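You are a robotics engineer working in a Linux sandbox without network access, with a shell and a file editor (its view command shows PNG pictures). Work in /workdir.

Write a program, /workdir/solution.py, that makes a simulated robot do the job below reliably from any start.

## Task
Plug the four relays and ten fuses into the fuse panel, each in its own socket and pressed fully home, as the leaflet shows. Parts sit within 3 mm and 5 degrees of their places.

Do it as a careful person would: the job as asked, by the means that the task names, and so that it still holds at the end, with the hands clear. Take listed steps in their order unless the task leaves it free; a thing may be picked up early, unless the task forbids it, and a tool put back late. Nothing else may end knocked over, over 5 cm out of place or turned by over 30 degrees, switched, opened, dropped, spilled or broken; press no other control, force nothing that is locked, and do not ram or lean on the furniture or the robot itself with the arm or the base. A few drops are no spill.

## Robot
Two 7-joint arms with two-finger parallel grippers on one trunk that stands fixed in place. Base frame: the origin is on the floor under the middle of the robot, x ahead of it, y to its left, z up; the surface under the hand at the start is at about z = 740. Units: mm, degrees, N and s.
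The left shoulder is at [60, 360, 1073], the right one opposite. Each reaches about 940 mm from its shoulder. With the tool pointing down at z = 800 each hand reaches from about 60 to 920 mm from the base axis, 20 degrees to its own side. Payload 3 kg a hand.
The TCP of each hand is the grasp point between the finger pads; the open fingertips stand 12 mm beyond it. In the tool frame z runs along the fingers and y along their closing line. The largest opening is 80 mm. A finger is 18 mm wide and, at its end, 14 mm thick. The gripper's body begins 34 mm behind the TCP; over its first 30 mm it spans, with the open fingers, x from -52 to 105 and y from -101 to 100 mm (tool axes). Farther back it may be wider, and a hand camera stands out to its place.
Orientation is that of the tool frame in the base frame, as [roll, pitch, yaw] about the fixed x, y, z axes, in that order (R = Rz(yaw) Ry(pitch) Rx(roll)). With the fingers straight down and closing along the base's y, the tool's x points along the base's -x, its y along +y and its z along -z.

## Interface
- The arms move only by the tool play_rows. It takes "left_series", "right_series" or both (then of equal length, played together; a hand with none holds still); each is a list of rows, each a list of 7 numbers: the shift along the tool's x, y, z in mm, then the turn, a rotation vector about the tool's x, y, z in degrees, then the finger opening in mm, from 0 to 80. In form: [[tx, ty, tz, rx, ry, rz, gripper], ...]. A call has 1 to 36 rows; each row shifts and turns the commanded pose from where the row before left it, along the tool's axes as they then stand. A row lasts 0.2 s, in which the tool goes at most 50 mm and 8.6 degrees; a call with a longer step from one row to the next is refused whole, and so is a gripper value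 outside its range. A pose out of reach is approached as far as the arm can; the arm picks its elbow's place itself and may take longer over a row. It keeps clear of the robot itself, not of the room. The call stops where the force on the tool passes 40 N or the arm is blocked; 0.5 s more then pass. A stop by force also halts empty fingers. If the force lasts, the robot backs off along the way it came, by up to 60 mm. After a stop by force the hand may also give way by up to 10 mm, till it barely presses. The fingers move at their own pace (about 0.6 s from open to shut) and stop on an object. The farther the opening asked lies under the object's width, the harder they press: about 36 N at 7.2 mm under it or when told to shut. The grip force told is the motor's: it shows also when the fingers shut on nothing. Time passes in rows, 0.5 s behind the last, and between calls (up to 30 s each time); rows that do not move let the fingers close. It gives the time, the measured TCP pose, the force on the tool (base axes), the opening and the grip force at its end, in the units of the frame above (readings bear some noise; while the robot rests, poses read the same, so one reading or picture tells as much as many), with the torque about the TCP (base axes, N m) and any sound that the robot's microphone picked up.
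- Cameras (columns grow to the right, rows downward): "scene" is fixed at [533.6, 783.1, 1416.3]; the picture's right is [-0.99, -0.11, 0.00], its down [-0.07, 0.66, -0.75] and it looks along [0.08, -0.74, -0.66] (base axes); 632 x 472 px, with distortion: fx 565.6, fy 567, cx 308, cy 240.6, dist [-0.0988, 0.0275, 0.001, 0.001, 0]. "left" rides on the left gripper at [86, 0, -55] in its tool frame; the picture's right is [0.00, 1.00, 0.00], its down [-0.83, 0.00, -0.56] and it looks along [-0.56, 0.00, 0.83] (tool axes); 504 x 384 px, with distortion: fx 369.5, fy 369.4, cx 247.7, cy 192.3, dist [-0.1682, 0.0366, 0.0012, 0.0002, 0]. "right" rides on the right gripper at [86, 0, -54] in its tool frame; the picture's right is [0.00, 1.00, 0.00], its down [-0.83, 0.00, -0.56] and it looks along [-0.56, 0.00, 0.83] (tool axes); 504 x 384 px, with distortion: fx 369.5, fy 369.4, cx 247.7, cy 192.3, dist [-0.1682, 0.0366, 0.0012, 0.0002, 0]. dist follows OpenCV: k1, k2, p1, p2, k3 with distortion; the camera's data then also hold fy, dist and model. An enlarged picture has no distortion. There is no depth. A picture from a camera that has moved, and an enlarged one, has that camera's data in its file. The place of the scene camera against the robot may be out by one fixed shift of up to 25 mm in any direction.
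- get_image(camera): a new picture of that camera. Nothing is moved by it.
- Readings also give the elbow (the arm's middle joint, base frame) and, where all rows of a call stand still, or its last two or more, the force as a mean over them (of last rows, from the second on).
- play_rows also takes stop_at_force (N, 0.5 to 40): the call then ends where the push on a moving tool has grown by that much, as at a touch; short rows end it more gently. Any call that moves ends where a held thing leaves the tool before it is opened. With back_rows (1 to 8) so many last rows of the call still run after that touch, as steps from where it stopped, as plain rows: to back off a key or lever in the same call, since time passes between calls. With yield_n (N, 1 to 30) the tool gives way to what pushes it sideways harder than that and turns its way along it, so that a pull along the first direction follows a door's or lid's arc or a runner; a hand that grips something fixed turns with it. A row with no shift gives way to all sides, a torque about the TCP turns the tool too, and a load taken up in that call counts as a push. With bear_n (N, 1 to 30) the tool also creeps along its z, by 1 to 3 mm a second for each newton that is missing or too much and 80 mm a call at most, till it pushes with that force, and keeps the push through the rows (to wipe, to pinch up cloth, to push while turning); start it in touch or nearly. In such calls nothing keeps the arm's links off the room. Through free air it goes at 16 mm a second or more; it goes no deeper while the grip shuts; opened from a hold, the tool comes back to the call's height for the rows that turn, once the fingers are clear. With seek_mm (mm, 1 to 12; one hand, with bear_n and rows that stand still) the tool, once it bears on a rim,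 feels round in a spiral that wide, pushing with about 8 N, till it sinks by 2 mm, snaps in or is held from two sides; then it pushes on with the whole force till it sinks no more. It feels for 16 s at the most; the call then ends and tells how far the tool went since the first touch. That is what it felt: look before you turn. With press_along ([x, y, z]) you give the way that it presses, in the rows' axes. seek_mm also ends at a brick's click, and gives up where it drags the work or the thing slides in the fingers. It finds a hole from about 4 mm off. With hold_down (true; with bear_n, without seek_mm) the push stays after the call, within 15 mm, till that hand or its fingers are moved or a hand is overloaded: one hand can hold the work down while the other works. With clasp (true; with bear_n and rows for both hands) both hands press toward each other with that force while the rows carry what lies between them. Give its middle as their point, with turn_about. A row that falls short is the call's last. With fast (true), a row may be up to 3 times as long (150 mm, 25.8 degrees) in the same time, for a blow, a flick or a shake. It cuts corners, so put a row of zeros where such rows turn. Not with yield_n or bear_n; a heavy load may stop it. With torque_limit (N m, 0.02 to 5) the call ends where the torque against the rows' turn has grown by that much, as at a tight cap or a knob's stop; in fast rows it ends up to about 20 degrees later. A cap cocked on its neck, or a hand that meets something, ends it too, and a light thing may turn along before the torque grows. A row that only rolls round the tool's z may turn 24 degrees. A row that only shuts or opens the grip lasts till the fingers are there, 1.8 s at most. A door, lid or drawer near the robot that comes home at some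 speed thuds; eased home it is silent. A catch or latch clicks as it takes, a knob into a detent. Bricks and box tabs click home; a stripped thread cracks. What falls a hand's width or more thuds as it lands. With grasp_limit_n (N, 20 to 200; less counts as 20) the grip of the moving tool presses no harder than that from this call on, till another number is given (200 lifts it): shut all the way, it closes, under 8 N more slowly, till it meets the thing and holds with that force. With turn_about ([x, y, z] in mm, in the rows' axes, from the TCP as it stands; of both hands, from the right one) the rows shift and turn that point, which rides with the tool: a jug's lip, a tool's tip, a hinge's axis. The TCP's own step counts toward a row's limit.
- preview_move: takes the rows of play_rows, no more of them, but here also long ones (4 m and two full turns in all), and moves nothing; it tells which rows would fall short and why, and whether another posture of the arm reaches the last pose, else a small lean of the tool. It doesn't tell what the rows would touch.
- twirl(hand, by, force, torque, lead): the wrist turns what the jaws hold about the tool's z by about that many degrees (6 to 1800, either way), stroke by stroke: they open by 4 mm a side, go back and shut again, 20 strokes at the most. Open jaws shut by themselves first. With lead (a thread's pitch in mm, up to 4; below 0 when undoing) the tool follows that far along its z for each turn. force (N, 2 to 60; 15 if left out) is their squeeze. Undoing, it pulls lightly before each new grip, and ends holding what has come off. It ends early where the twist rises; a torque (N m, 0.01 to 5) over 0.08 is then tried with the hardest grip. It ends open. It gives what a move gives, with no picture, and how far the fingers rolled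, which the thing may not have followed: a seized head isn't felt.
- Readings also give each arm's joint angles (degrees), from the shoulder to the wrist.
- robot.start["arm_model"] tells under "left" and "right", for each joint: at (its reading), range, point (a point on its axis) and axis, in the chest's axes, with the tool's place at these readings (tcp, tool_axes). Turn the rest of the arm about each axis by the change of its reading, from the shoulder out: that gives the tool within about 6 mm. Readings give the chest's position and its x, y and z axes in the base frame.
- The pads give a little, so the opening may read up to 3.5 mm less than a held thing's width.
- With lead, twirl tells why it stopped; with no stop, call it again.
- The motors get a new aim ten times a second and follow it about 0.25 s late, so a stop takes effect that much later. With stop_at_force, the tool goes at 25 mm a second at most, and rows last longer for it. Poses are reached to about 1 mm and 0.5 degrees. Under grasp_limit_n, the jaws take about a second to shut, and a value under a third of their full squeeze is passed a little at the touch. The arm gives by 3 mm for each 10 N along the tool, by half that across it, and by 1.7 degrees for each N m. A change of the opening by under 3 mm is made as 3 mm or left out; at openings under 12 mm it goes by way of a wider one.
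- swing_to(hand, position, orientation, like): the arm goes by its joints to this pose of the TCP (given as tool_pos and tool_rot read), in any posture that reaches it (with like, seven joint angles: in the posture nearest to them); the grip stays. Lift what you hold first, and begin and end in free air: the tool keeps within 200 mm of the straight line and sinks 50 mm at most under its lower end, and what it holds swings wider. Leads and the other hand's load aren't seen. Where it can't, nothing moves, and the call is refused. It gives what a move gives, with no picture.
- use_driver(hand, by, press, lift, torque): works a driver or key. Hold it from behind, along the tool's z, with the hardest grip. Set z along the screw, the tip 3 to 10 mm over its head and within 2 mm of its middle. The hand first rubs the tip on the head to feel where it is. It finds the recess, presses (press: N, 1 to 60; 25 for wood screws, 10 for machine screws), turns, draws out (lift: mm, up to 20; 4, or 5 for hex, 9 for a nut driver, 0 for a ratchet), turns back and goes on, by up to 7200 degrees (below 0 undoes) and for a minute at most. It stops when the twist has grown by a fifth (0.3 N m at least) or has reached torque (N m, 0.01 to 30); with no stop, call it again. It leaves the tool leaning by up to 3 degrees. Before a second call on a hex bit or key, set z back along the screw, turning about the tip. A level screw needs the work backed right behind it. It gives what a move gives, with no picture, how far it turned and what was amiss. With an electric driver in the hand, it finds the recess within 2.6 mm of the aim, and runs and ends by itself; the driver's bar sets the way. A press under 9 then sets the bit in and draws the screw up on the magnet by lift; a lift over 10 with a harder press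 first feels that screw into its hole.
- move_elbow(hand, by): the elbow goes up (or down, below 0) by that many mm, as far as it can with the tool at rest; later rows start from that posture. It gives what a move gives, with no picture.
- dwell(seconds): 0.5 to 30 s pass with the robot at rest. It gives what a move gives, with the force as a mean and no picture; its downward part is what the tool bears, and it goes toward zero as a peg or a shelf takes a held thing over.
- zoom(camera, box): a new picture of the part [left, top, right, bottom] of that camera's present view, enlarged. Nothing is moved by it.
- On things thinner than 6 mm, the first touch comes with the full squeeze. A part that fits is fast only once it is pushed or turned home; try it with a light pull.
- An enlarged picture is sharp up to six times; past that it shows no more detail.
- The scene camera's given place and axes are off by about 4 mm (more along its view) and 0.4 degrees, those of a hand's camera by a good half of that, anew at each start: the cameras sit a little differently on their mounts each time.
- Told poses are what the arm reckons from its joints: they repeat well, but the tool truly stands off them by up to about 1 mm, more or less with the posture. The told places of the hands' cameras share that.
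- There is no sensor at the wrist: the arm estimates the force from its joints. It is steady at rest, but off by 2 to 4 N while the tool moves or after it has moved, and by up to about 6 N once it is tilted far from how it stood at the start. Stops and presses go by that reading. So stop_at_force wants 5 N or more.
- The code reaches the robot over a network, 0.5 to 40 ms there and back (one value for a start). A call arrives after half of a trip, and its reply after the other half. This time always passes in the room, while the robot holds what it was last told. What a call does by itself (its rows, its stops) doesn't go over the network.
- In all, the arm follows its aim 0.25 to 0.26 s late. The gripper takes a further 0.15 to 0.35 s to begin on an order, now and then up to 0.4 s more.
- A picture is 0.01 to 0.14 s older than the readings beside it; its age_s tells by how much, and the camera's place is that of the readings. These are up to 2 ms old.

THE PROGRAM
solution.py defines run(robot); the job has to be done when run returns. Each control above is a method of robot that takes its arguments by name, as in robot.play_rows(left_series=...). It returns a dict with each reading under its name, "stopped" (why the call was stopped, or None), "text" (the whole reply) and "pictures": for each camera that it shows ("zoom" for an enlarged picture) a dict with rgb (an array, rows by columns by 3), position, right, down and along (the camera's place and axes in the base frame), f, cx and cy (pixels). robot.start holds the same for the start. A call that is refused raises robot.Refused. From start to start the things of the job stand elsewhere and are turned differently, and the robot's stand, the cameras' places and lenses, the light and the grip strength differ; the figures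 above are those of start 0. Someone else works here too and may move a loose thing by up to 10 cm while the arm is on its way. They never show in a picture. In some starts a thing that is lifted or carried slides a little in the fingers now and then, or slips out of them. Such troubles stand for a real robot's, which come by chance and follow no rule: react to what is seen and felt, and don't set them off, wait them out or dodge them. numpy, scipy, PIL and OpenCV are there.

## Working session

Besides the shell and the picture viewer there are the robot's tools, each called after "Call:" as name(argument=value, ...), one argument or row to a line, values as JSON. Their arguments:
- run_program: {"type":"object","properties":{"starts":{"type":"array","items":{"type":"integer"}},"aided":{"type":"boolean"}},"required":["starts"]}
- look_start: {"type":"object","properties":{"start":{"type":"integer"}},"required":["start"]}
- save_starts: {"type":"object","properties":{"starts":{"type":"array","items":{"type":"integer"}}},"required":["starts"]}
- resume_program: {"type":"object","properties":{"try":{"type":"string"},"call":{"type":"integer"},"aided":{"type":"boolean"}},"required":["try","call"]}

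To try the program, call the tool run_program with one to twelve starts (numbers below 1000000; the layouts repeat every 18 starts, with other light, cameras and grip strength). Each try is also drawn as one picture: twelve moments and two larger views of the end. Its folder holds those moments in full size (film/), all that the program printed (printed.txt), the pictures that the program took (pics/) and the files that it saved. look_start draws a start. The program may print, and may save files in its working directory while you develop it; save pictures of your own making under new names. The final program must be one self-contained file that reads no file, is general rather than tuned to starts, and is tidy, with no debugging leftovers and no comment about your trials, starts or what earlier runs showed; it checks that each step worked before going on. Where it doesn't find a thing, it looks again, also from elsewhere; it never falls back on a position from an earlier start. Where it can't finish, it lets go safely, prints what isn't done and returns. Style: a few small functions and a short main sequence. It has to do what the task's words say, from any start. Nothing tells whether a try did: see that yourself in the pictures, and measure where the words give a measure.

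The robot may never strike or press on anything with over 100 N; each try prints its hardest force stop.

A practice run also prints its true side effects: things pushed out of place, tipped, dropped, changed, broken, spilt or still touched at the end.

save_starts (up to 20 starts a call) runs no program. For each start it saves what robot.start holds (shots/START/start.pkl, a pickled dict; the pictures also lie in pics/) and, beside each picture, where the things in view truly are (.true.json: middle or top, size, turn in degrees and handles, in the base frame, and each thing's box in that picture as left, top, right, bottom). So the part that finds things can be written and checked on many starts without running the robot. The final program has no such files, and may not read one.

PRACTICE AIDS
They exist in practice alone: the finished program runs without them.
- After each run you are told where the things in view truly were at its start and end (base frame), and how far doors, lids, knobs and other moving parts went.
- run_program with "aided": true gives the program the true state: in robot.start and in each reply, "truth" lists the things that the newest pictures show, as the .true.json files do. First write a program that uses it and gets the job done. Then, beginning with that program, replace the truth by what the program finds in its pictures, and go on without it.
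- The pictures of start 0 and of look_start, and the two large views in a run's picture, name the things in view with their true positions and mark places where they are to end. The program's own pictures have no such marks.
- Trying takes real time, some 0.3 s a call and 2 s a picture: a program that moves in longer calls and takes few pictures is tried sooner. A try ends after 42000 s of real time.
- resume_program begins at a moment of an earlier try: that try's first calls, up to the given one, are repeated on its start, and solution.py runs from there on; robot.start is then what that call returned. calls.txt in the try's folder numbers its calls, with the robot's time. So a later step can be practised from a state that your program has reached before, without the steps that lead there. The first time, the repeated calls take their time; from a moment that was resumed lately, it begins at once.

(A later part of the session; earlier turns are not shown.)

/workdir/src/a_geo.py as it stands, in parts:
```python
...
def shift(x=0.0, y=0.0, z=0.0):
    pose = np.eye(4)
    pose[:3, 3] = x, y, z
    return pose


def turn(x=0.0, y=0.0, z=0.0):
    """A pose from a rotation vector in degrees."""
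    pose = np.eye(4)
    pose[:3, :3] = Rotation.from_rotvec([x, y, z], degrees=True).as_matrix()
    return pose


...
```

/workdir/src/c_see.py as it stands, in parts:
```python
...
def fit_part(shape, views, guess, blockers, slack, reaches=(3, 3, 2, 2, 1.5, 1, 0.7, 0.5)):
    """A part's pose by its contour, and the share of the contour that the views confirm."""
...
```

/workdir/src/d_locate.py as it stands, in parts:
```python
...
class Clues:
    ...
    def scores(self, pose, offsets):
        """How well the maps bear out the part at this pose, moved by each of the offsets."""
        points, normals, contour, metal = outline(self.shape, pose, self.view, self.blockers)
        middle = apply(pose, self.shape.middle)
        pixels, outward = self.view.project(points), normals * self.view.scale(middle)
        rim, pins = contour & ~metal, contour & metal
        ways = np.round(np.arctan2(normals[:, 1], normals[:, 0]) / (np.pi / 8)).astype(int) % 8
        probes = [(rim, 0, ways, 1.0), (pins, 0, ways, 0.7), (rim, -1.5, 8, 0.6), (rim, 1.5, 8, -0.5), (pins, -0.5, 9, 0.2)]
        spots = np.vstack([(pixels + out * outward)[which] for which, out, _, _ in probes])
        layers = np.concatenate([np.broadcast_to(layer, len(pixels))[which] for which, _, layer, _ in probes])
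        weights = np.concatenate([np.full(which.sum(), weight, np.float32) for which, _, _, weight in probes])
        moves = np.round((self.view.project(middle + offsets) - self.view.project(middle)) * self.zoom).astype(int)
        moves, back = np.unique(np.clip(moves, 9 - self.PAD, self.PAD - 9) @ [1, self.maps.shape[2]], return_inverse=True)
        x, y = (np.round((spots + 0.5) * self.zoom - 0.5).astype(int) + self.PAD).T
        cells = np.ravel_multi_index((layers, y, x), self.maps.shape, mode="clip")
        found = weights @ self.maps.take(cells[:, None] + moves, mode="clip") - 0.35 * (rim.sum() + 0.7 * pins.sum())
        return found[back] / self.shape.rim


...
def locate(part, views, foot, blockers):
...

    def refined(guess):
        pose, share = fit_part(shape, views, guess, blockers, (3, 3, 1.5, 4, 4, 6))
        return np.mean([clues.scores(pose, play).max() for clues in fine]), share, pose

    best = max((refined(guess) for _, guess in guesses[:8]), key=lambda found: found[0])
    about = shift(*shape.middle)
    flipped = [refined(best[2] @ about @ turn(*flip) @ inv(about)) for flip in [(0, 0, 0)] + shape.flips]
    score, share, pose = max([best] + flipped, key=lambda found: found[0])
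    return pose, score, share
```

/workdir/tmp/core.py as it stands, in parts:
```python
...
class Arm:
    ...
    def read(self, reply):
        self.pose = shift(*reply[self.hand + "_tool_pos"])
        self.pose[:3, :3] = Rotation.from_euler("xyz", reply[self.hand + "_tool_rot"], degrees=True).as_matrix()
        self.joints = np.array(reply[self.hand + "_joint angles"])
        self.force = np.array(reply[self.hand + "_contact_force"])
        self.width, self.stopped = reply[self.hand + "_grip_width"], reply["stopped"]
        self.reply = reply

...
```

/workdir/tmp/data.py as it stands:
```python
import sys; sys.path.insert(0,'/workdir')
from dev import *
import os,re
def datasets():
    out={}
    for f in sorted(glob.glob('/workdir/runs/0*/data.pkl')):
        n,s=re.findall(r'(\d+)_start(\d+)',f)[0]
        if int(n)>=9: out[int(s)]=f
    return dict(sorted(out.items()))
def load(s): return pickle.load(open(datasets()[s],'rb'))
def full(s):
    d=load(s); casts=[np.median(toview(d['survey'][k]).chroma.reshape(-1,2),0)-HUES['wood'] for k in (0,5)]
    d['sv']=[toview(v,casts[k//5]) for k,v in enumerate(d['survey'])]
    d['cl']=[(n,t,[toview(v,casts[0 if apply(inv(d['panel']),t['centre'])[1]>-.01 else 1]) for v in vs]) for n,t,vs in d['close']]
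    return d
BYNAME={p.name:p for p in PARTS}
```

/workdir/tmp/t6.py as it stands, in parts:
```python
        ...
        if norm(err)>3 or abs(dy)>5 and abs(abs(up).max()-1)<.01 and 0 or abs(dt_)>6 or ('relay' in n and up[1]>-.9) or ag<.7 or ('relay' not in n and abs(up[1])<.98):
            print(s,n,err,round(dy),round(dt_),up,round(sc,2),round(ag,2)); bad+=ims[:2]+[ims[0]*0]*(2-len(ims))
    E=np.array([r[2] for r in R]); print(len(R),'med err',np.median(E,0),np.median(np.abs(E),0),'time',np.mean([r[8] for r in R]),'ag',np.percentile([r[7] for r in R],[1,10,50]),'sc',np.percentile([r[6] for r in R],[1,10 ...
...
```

View /workdir/tmp/v.png

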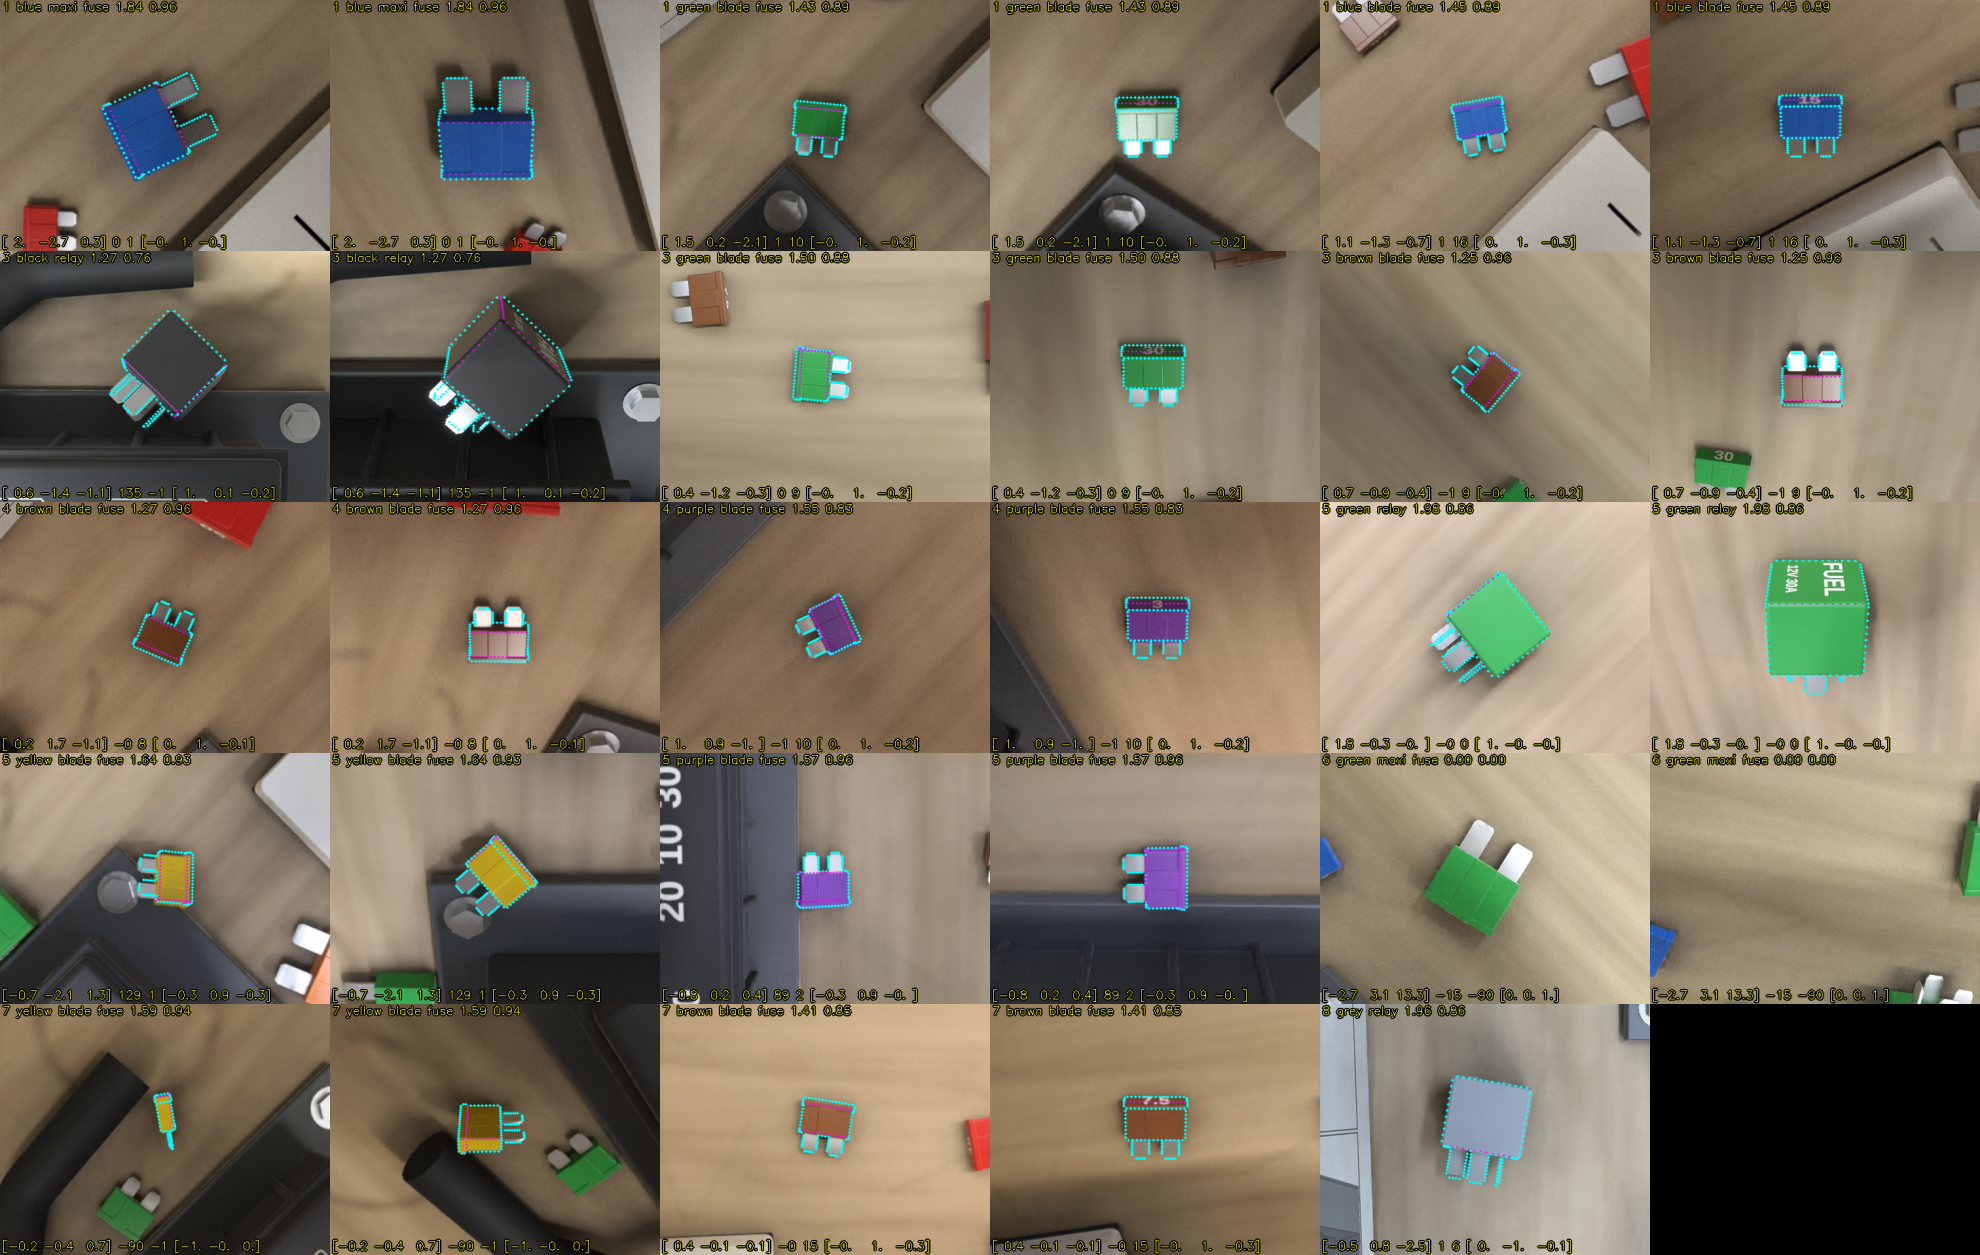

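```bash
cd /workdir && python3 - <<'E'
s=open('src/d_locate.py').read()
s=s.replace("probes = [(rim, 0, ways, 1.0), (pins, 0, ways, 0.7), (rim, -1.5, 8, 0.6), (rim, 1.5, 8, -0.5), (pins, -0.5, 9, 0.2)]",
"""probes = [(rim, 0, ways, 1.0), (pins, 0, ways, 0.7), (~contour, 0, ways, 0.3), (rim, -1.2, 8, 0.6), (rim, 1.2, 8, -0.5),
                  (pins, -0.4, 9, 0.3), (pins, 1.0, 9, -0.3)]""")
s=s.replace("- 0.35 * (rim.sum() + 0.7 * pins.sum())","- 0.4 * weights[layers < 8].sum()")
s=s.replace('''    def refined(guess):
        pose, share = fit_part(shape, views, guess, blockers, (3, 3, 1.5, 4, 4, 6))
        return np.mean([clues.scores(pose, play).max() for clues in fine]), share, pose

    best = max((refined(guess) for _, guess in guesses[:8]), key=lambda found: found[0])
    about = shift(*shape.middle)
    flipped = [refined(best[2] @ about @ turn(*flip) @ inv(about)) for flip in [(0, 0, 0)] + shape.flips]
''','''    def refined(guess, tilt):
        pose, share = fit_part(shape, views, guess, blockers, (3, 3, 1.5, tilt, tilt, 6))
        leaning = np.abs(pose[2, :3]).max() < 0.999
        return np.mean([clues.scores(pose, play).max() for clues in fine]) - 0.06 * leaning, share, pose

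    best = max((refined(guess, tilt) for _, guess in guesses[:6] for tilt in (0.02, 5)), key=lambda found: found[0])
    about = shift(*shape.middle)
    flipped = [refined(best[2] @ about @ turn(*flip) @ inv(about), tilt) for flip in [(0, 0, 0)] + shape.flips for tilt in (0.02, 5)]
''')
open('src/d_locate.py','w').write(s)
s=open('tmp/t6.py').read()
s=s.replace("bad+=ims[:2]","bad+=[] if (norm(err)<3 and abs(dt_)<6 and ag>.7 and ('relay' not in n or up[1]<-.9)) else ims[:2]")
open('tmp/t6.py','w').write(s)
E
export OMP_NUM_THREADS=1 OPENBLAS_NUM_THREADS=1; time python3 tmp/t6.py 2
```

```text
1 blue maxi fuse [ 2.19 -2.25  0.37] 0 0 [-0.  1. -0.] 1.88 0.96
1 green blade fuse [ 1.53  0.08 -1.94] 1 10 [-0.    0.99 -0.17] 1.36 0.9
3 brown blade fuse [ 0.83 -0.97 -0.79] -1 10 [-0.05  0.98 -0.18] 1.22 0.97
4 black relay [-0.72  3.42 -1.38] 78 -1 [0.01 1.   0.08] 0.82 0.58
4 green relay [-8.98 -6.89 -0.63] -143 12 [ 1.   -0.04 -0.01] 0.99 0.57
5 yellow blade fuse [-0.65 -2.11  1.28] 129 1 [-0.29  0.92 -0.27] 1.55 0.93
6 green maxi fuse [-2.69  3.1  13.27] -15 -90 [0. 0. 1.] 0.0 0.0
7 yellow blade fuse [-0.25 -0.42  0.65] -90 -1 [-1.   -0.02  0.02] 1.55 0.94
8 grey relay [-0.05 -0.67 -3.26] 0 -1 [-0.09 -1.    0.02] 1.8 0.79
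9 red maxi fuse [-1.34  0.89  0.05] -85 1 [0.31 0.95 0.01] 1.52 0.99
10 blue blade fuse [-0.29 -0.84 -0.32] 93 1 [-0.36  0.02 -0.93] 1.25 0.92
11 green maxi fuse [-0.83 -1.08  0.49] -134 2 [ 0.11  0.98 -0.17] 1.71 0.96
11 green blade fuse [-0.53  0.83  1.41] 180 -1 [ 0.01  0.97 -0.26] 1.6 0.96
14 orange maxi fuse [-0.99 -1.07  0.14] -93 1 [ 0.4   0.91 -0.03] 1.61 0.98
14 green blade fuse [-1.18 -1.57 -2.6 ] -1 0 [ 0.  1. -0.] 1.47 0.99
16 brown blade fuse [-0.7   0.68 -1.06] 0 9 [ 0.01  0.99 -0.16] 1.47 0.83
251 med err [0.04 0.02 0.22] [0.67 0.97 0.48] time 1.8333589688715233 ag [0.66 0.87 0.96] sc [1.04 1.45 1.68]
real	4m4.572s
user	7m44.958s
sys	0m3.506s
```

View /workdir/tmp/v.png

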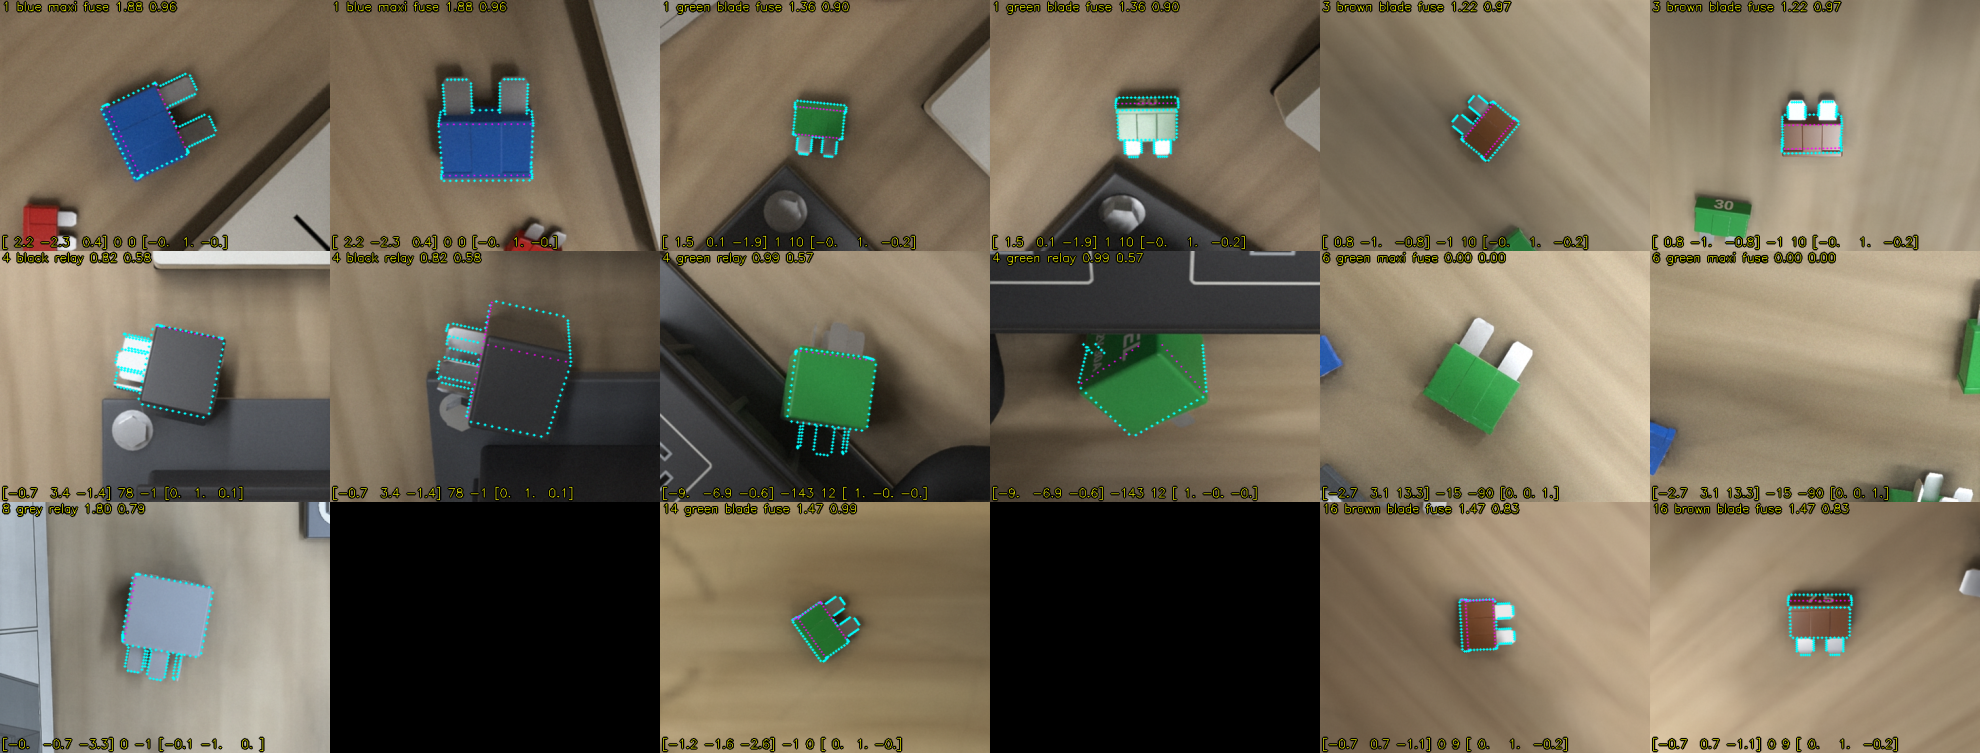

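```bash
cd /workdir; ls; wc -l src/*; cat src/a_geo.py src/b_things.py
```

```text
dev.py
lib0.py
mont.py
pics
runs
shots
solution.py
src
start0
tmp
  137 src/a_geo.py
  112 src/b_things.py
  241 src/c_see.py
   78 src/d_locate.py
  177 src/f_arm.py
   60 src/x_collect.py
  805 total
import copy
import itertools
from collections import namedtuple

import cv2
import numpy as np
from numpy.linalg import inv, norm
from scipy.ndimage import gaussian_filter1d
from scipy.optimize import least_squares
from scipy.spatial.transform import Rotation


class Trouble(Exception):
    """A step did not work; the caller recovers and tries again."""


# ---------------------------------------------------------------- poses and boxes

UP = np.array([0.0, 0.0, 1.0])


def shift(x=0.0, y=0.0, z=0.0):
    pose = np.eye(4)
    pose[:3, 3] = x, y, z
    return pose


def turn(x=0.0, y=0.0, z=0.0):
    """A pose from a rotation vector in degrees."""
    pose = np.eye(4)
    pose[:3, :3] = Rotation.from_rotvec([x, y, z], degrees=True).as_matrix()
    return pose


def twist(six):
    return shift(*six[:3]) @ turn(*six[3:6])


def untwist(pose):
    return np.r_[pose[:3, 3], Rotation.from_matrix(pose[:3, :3]).as_rotvec(degrees=True)]


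def apply(pose, points):
    return np.asarray(points, float) @ pose[:3, :3].T + pose[:3, 3]


def unit(vectors):
    return vectors / (norm(vectors, axis=-1, keepdims=True) + 1e-9)


def hand_pose(position, yaw, lean):
    """Fingers down and camera toward the robot, then leant (camera up) and turned."""
    return shift(*position) @ turn(z=yaw) @ turn(y=lean + 180)


Box = namedtuple("Box", "pose half")


def box(x, y, z):
    """A box from its three (low, high) ranges."""
    low, high = np.array([x, y, z], float).T
    return Box(shift(*(low + high) / 2), (high - low) / 2)


def placed(pose, boxes):
    return [Box(pose @ b.pose, b.half) for b in boxes]


def gap(points, boxes):
    """The signed distance of each point from the nearest box."""
    least = np.full(points.shape[:-1], 1e3)
    for b in boxes:
        out = np.abs((points - b.pose[:3, 3]) @ b.pose[:3, :3]) - b.half
        least = np.minimum(least, norm(np.maximum(out, 0), axis=-1) + np.minimum(out.max(-1), 0))
    return least


def hidden(points, eye, boxes):
    """Which points have a box between them and the eye."""
    found = np.zeros(points.shape[:-1], bool)
    for b in boxes:
        start = (points - b.pose[:3, 3]) @ b.pose[:3, :3]
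        way = (eye - points) @ b.pose[:3, :3] + 1e-9
        one, two = (-b.half - start) / way, (b.half - start) / way
        enter, leave = np.minimum(one, two).max(-1), np.maximum(one, two).min(-1)
        found |= (enter < leave) & (leave > 0) & (enter < 1)
    return found


class Chain:
    """The kinematics of one arm, for many postures at once."""

    def __init__(self, start, hand):
        model, chest = start["arm_model"][hand], np.array(start["chest position"])
        self.at, self.axes = np.array(model["at"]), unit(np.array(model["axis"]))
        self.low, self.high = np.array(model["range"]).T
        self.points = np.array(model["point"]) + chest
        self.tool = shift(*(np.array(model["tcp"]) + chest))
        self.tool[:3, :3] = Rotation.from_matrix(np.array(model["tool_axes"]).T).as_matrix()
        self.crosses = np.cross(np.eye(3), self.axes[:, None])

    def forward(self, joints):
        """The joints' points and axes, and the tool's pose."""
        angles = np.radians(joints - self.at)[..., None, None]
        turns = np.eye(3) + np.sin(angles) * self.crosses + (1 - np.cos(angles)) * (self.crosses @ self.crosses)
        steps = np.tile(np.eye(4), (len(joints), 7, 1, 1))
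        steps[..., :3, :3] = turns
        steps[..., :3, 3] = self.points - (turns @ self.points[..., None])[..., 0]
        for k in range(1, 7):
            steps[:, k] = steps[:, k - 1] @ steps[:, k]
        points = (steps[..., :3, :3] @ self.points[..., None])[..., 0] + steps[..., :3, 3]
        return points, (steps[..., :3, :3] @ self.axes[..., None])[..., 0], steps[:, 6] @ self.tool

    def strain(self, joints):
        """Per joint: a cost that rises near its limits, and the slope of that cost."""
        room = np.stack([joints - self.low, self.high - joints])
        near = np.exp(-room / 12)
        off = (joints - [0, 0, 0, 100, 0, 70, 0]) / [150, 120, 90, 200, 120, 400, 600]
        slope = (near[1] - near[0]) / 3 + 2 * off / [150, 120, 90, 200, 120, 400, 600]
        return 4 * near.sum(0) + off ** 2, slope

    def solve(self, goals, seeds, rounds=45):
        """Postures that put the tool at the goals, and their cost (inf where there is none)."""
        joints = np.array(seeds, float)
        for left in range(rounds, -1, -1):
            points, axes, tools = self.forward(joints)
            askew = Rotation.from_matrix(goals[:, :3, :3] @ tools[:, :3, :3].transpose(0, 2, 1)).as_rotvec()
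            error = np.hstack([(goals[:, :3, 3] - tools[:, :3, 3]) / 300, askew])
            if left == 0:
                break
            rates = np.concatenate([np.cross(axes, tools[:, None, :3, 3] - points) / 300, axes], 2)
            back = rates @ inv(rates.transpose(0, 2, 1) @ rates + 1e-3 * np.eye(6))
            ease = -np.clip(10 * self.strain(joints)[1], -0.3, 0.3) * (left > 6)
            step = ease + (back @ (error - (ease[:, None] @ rates)[:, 0])[..., None])[..., 0]
            step /= np.maximum(1, np.abs(step).max(1, keepdims=True) / 0.5)
            joints = np.clip(joints + np.degrees(step), self.low + 3, self.high - 3)
        return joints, np.where(norm(error, axis=1) < 2e-3, self.strain(joints)[0].sum(1), np.inf)


# ---------------------------------------------------------------- the things of the job
# Panel frame: origin in the middle of its top, x toward the relay row, z up.
# Part frame: origin under the body, x across the pins, z from the pins to the head,
# so that a part which is home has the pose of its socket.

PANEL_HEIGHT = 50.0
PANEL_EDGE = -60.0
HOUSING = [box((-60, 60), (-115, 115), (-44, 0)), box((-63.5, 63.5), (-118.5, 118.5), (-44, -3))]
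PLATE = [box((-80, 80), (-145, 145), (-50, -44))]
BOLTS = [box((x - 7, x + 7), (y - 7, y + 7), (-44, -38.5)) for x in (-68, 68) for y in (-134, 134)]
TABLE = [box((-385, 440), (-690, 2000), (-250, -50))]
WALLS = [box((-2000, 2000), (-1000, -735), (-800, 2000)), box((435, 1000), (-2000, 2000), (-800, 2000))]
CABLE_LINE = np.array([(60, 0, -26), (97, -1, -28), (113, -9, -32), (125, -28, -36), (130, -92, -40)], float)
LEAFLET = [Box(shift(69, 0, 131) @ turn(y=26.8), np.array([4.0, 210, 150])), box((0, 193), (-210, 210), (0, 4))]
HOLDERS = {"fuse holder": [box((-60, 60), (-80, 80), (0, 18))], "relay holder": [box((-60, 60), (-60, 60), (0, 18))]}


def tube(line, radius):
    pieces = []
    for a, b in zip(line, line[1:]):
        pose = shift(*(a + b) / 2)
        across = unit(np.cross(UP, b - a))
        pose[:3, :3] = np.c_[unit(b - a), across, np.cross(unit(b - a), across)]
        pieces.append(Box(pose, np.array([norm(b - a) / 2 + 1, radius, radius])))
    return pieces


CABLE = tube(CABLE_LINE, 9.5)


def edge_samples(b, rounding, spacing, trim):
    """Rows of: a point of a box's edge, the normals of its two faces, and its rounding."""
    rows, half = [], b.half - rounding
    for along, one, two in ((0, 1, 2), (1, 2, 0), (2, 0, 1)):
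        reach = b.half[along] - trim
        steps = np.linspace(-reach, reach, int(2 * reach / spacing) + 2) if reach > 0.3 else []
        for s1, s2, step in itertools.product((-1, 1), (-1, 1), steps):
            n1, n2 = s1 * np.eye(3)[one], s2 * np.eye(3)[two]
            rows.append(np.r_[b.pose[:3, 3] + (n1 + n2) * half + step * np.eye(3)[along], n1, n2, rounding])
    return np.array(rows)


class Shape:
    """A kind of part: the boxes of its body and pins, and sample points along their edges."""

    def __init__(self, body, pins, rounding, spacing, turns):
        self.body, self.pins, self.turns = body, pins, turns
        self.boxes = body + pins
        self.width, self.thickness = 2 * np.max([b.half for b in body], 0)[:2]
        self.height, self.pin = body[-1].pose[2, 3] + body[-1].half[2], 2 * pins[0].half[2]
        self.middle = np.array([0, 0, self.height / 2])
        self.radius = norm([self.width, self.thickness, self.height + self.pin]) / 2
        plastic = np.vstack([edge_samples(b, rounding, spacing, rounding + 0.5) for b in body])
        metal = np.vstack([edge_samples(b, 0, spacing * 0.6, 1.3) for b in pins])
        metal = metal[metal[:, 2] < -0.5]
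        self.edges, self.rim = np.vstack([plastic, metal]), 2 * (self.width + self.height) / spacing
        self.flips = [(180, 0, 0)] + ([] if len(turns) > 1 else [(0, 0, 90), (0, 0, 180), (0, 0, 270)])
        self.metal = np.arange(len(self.edges)) >= len(plastic)


def pin(x, y, wide, thick, long):
    return box((x - wide / 2, x + wide / 2), (y - thick / 2, y + thick / 2), (-long, 0))


def fuse(width, thickness, height, pitch, blade, spacing):
    w, t, neck = width / 2, thickness / 2, height - 2.3
    body = [box((0.4 - w, w - 0.4), (0.27 - t, t - 0.27), (0, neck)), box((-w, w), (-t, t), (neck, height))]
    return Shape(body, [pin(x, 0, *blade) for x in (-pitch / 2, pitch / 2)], 0.3, spacing, (0, 180))


RELAY = Shape([box((-13.95, 13.95), (-13.95, 13.95), (0, 24.9))],
              [pin(8, 0, 0.8, 6.4, 11), pin(-8, 0, 6.4, 0.8, 11), pin(0, 8.4, 6.4, 0.8, 11), pin(0, -8.4, 6.4, 0.8, 11)],
              1.15, 2.2, (0,))
MAXI = fuse(28.9, 8.7, 21.45, 16.5, (8.1, 0.8, 12.5), 2.0)
BLADE = fuse(18.9, 5.3, 12.4, 9.3, (5.3, 0.65, 6.8), 1.3)

Part = namedtuple("Part", "name colour shape socket")


def row(kind, shape, colours, x, y, pitch):
    return [Part(f"{colour} {kind}", colour, shape, shift(x, y - k * pitch)) for k, colour in enumerate(colours.split())]


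# The leaflet's steps 2, 3 and 4, each from left to right.
STEPS = [row("relay", RELAY, "black green grey yellow", 34, 78, 52),
         row("maxi fuse", MAXI, "blue orange green red", -24, 92, 26),
         row("blade fuse", BLADE, "yellow red green brown blue purple", -24, -18, 16.5)]
PARTS = sum(STEPS, [])


def socket_frames():
    """Points along the white frames printed round the sockets, and the lines' directions."""
    points, ways = [], []
    for part, side in itertools.product(PARTS, (-1, 1)):
        x, y = part.shape.width / 2 + 1.8, part.shape.thickness / 2 + 1.8
        along_x = [(t, side * y, 0) for t in np.linspace(2 - x, x - 2, 9)]
        along_y = [(side * x, t, 0) for t in np.linspace(2 - y, y - 2, int(y / 2) + 2)]
        points += list(apply(part.socket, along_x + along_y))
        ways += [(1, 0, 0)] * len(along_x) + [(0, 1, 0)] * len(along_y)
    return np.array(points), np.array(ways, float)


PRINT, PRINT_WAYS = socket_frames()


def finger_boxes(opening):
    """The fingers as the hand's camera sees them, in the tool frame."""
    w = opening / 2
    return [box((-x, x), sorted((s * (w + a), s * (w + b))), z) for s in (-1, 1)
            for x, a, b, z in ((9.5, -0.5, 15, (-7, 12.5)), (11.5, 6, 29, (-40, -6)))]
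```

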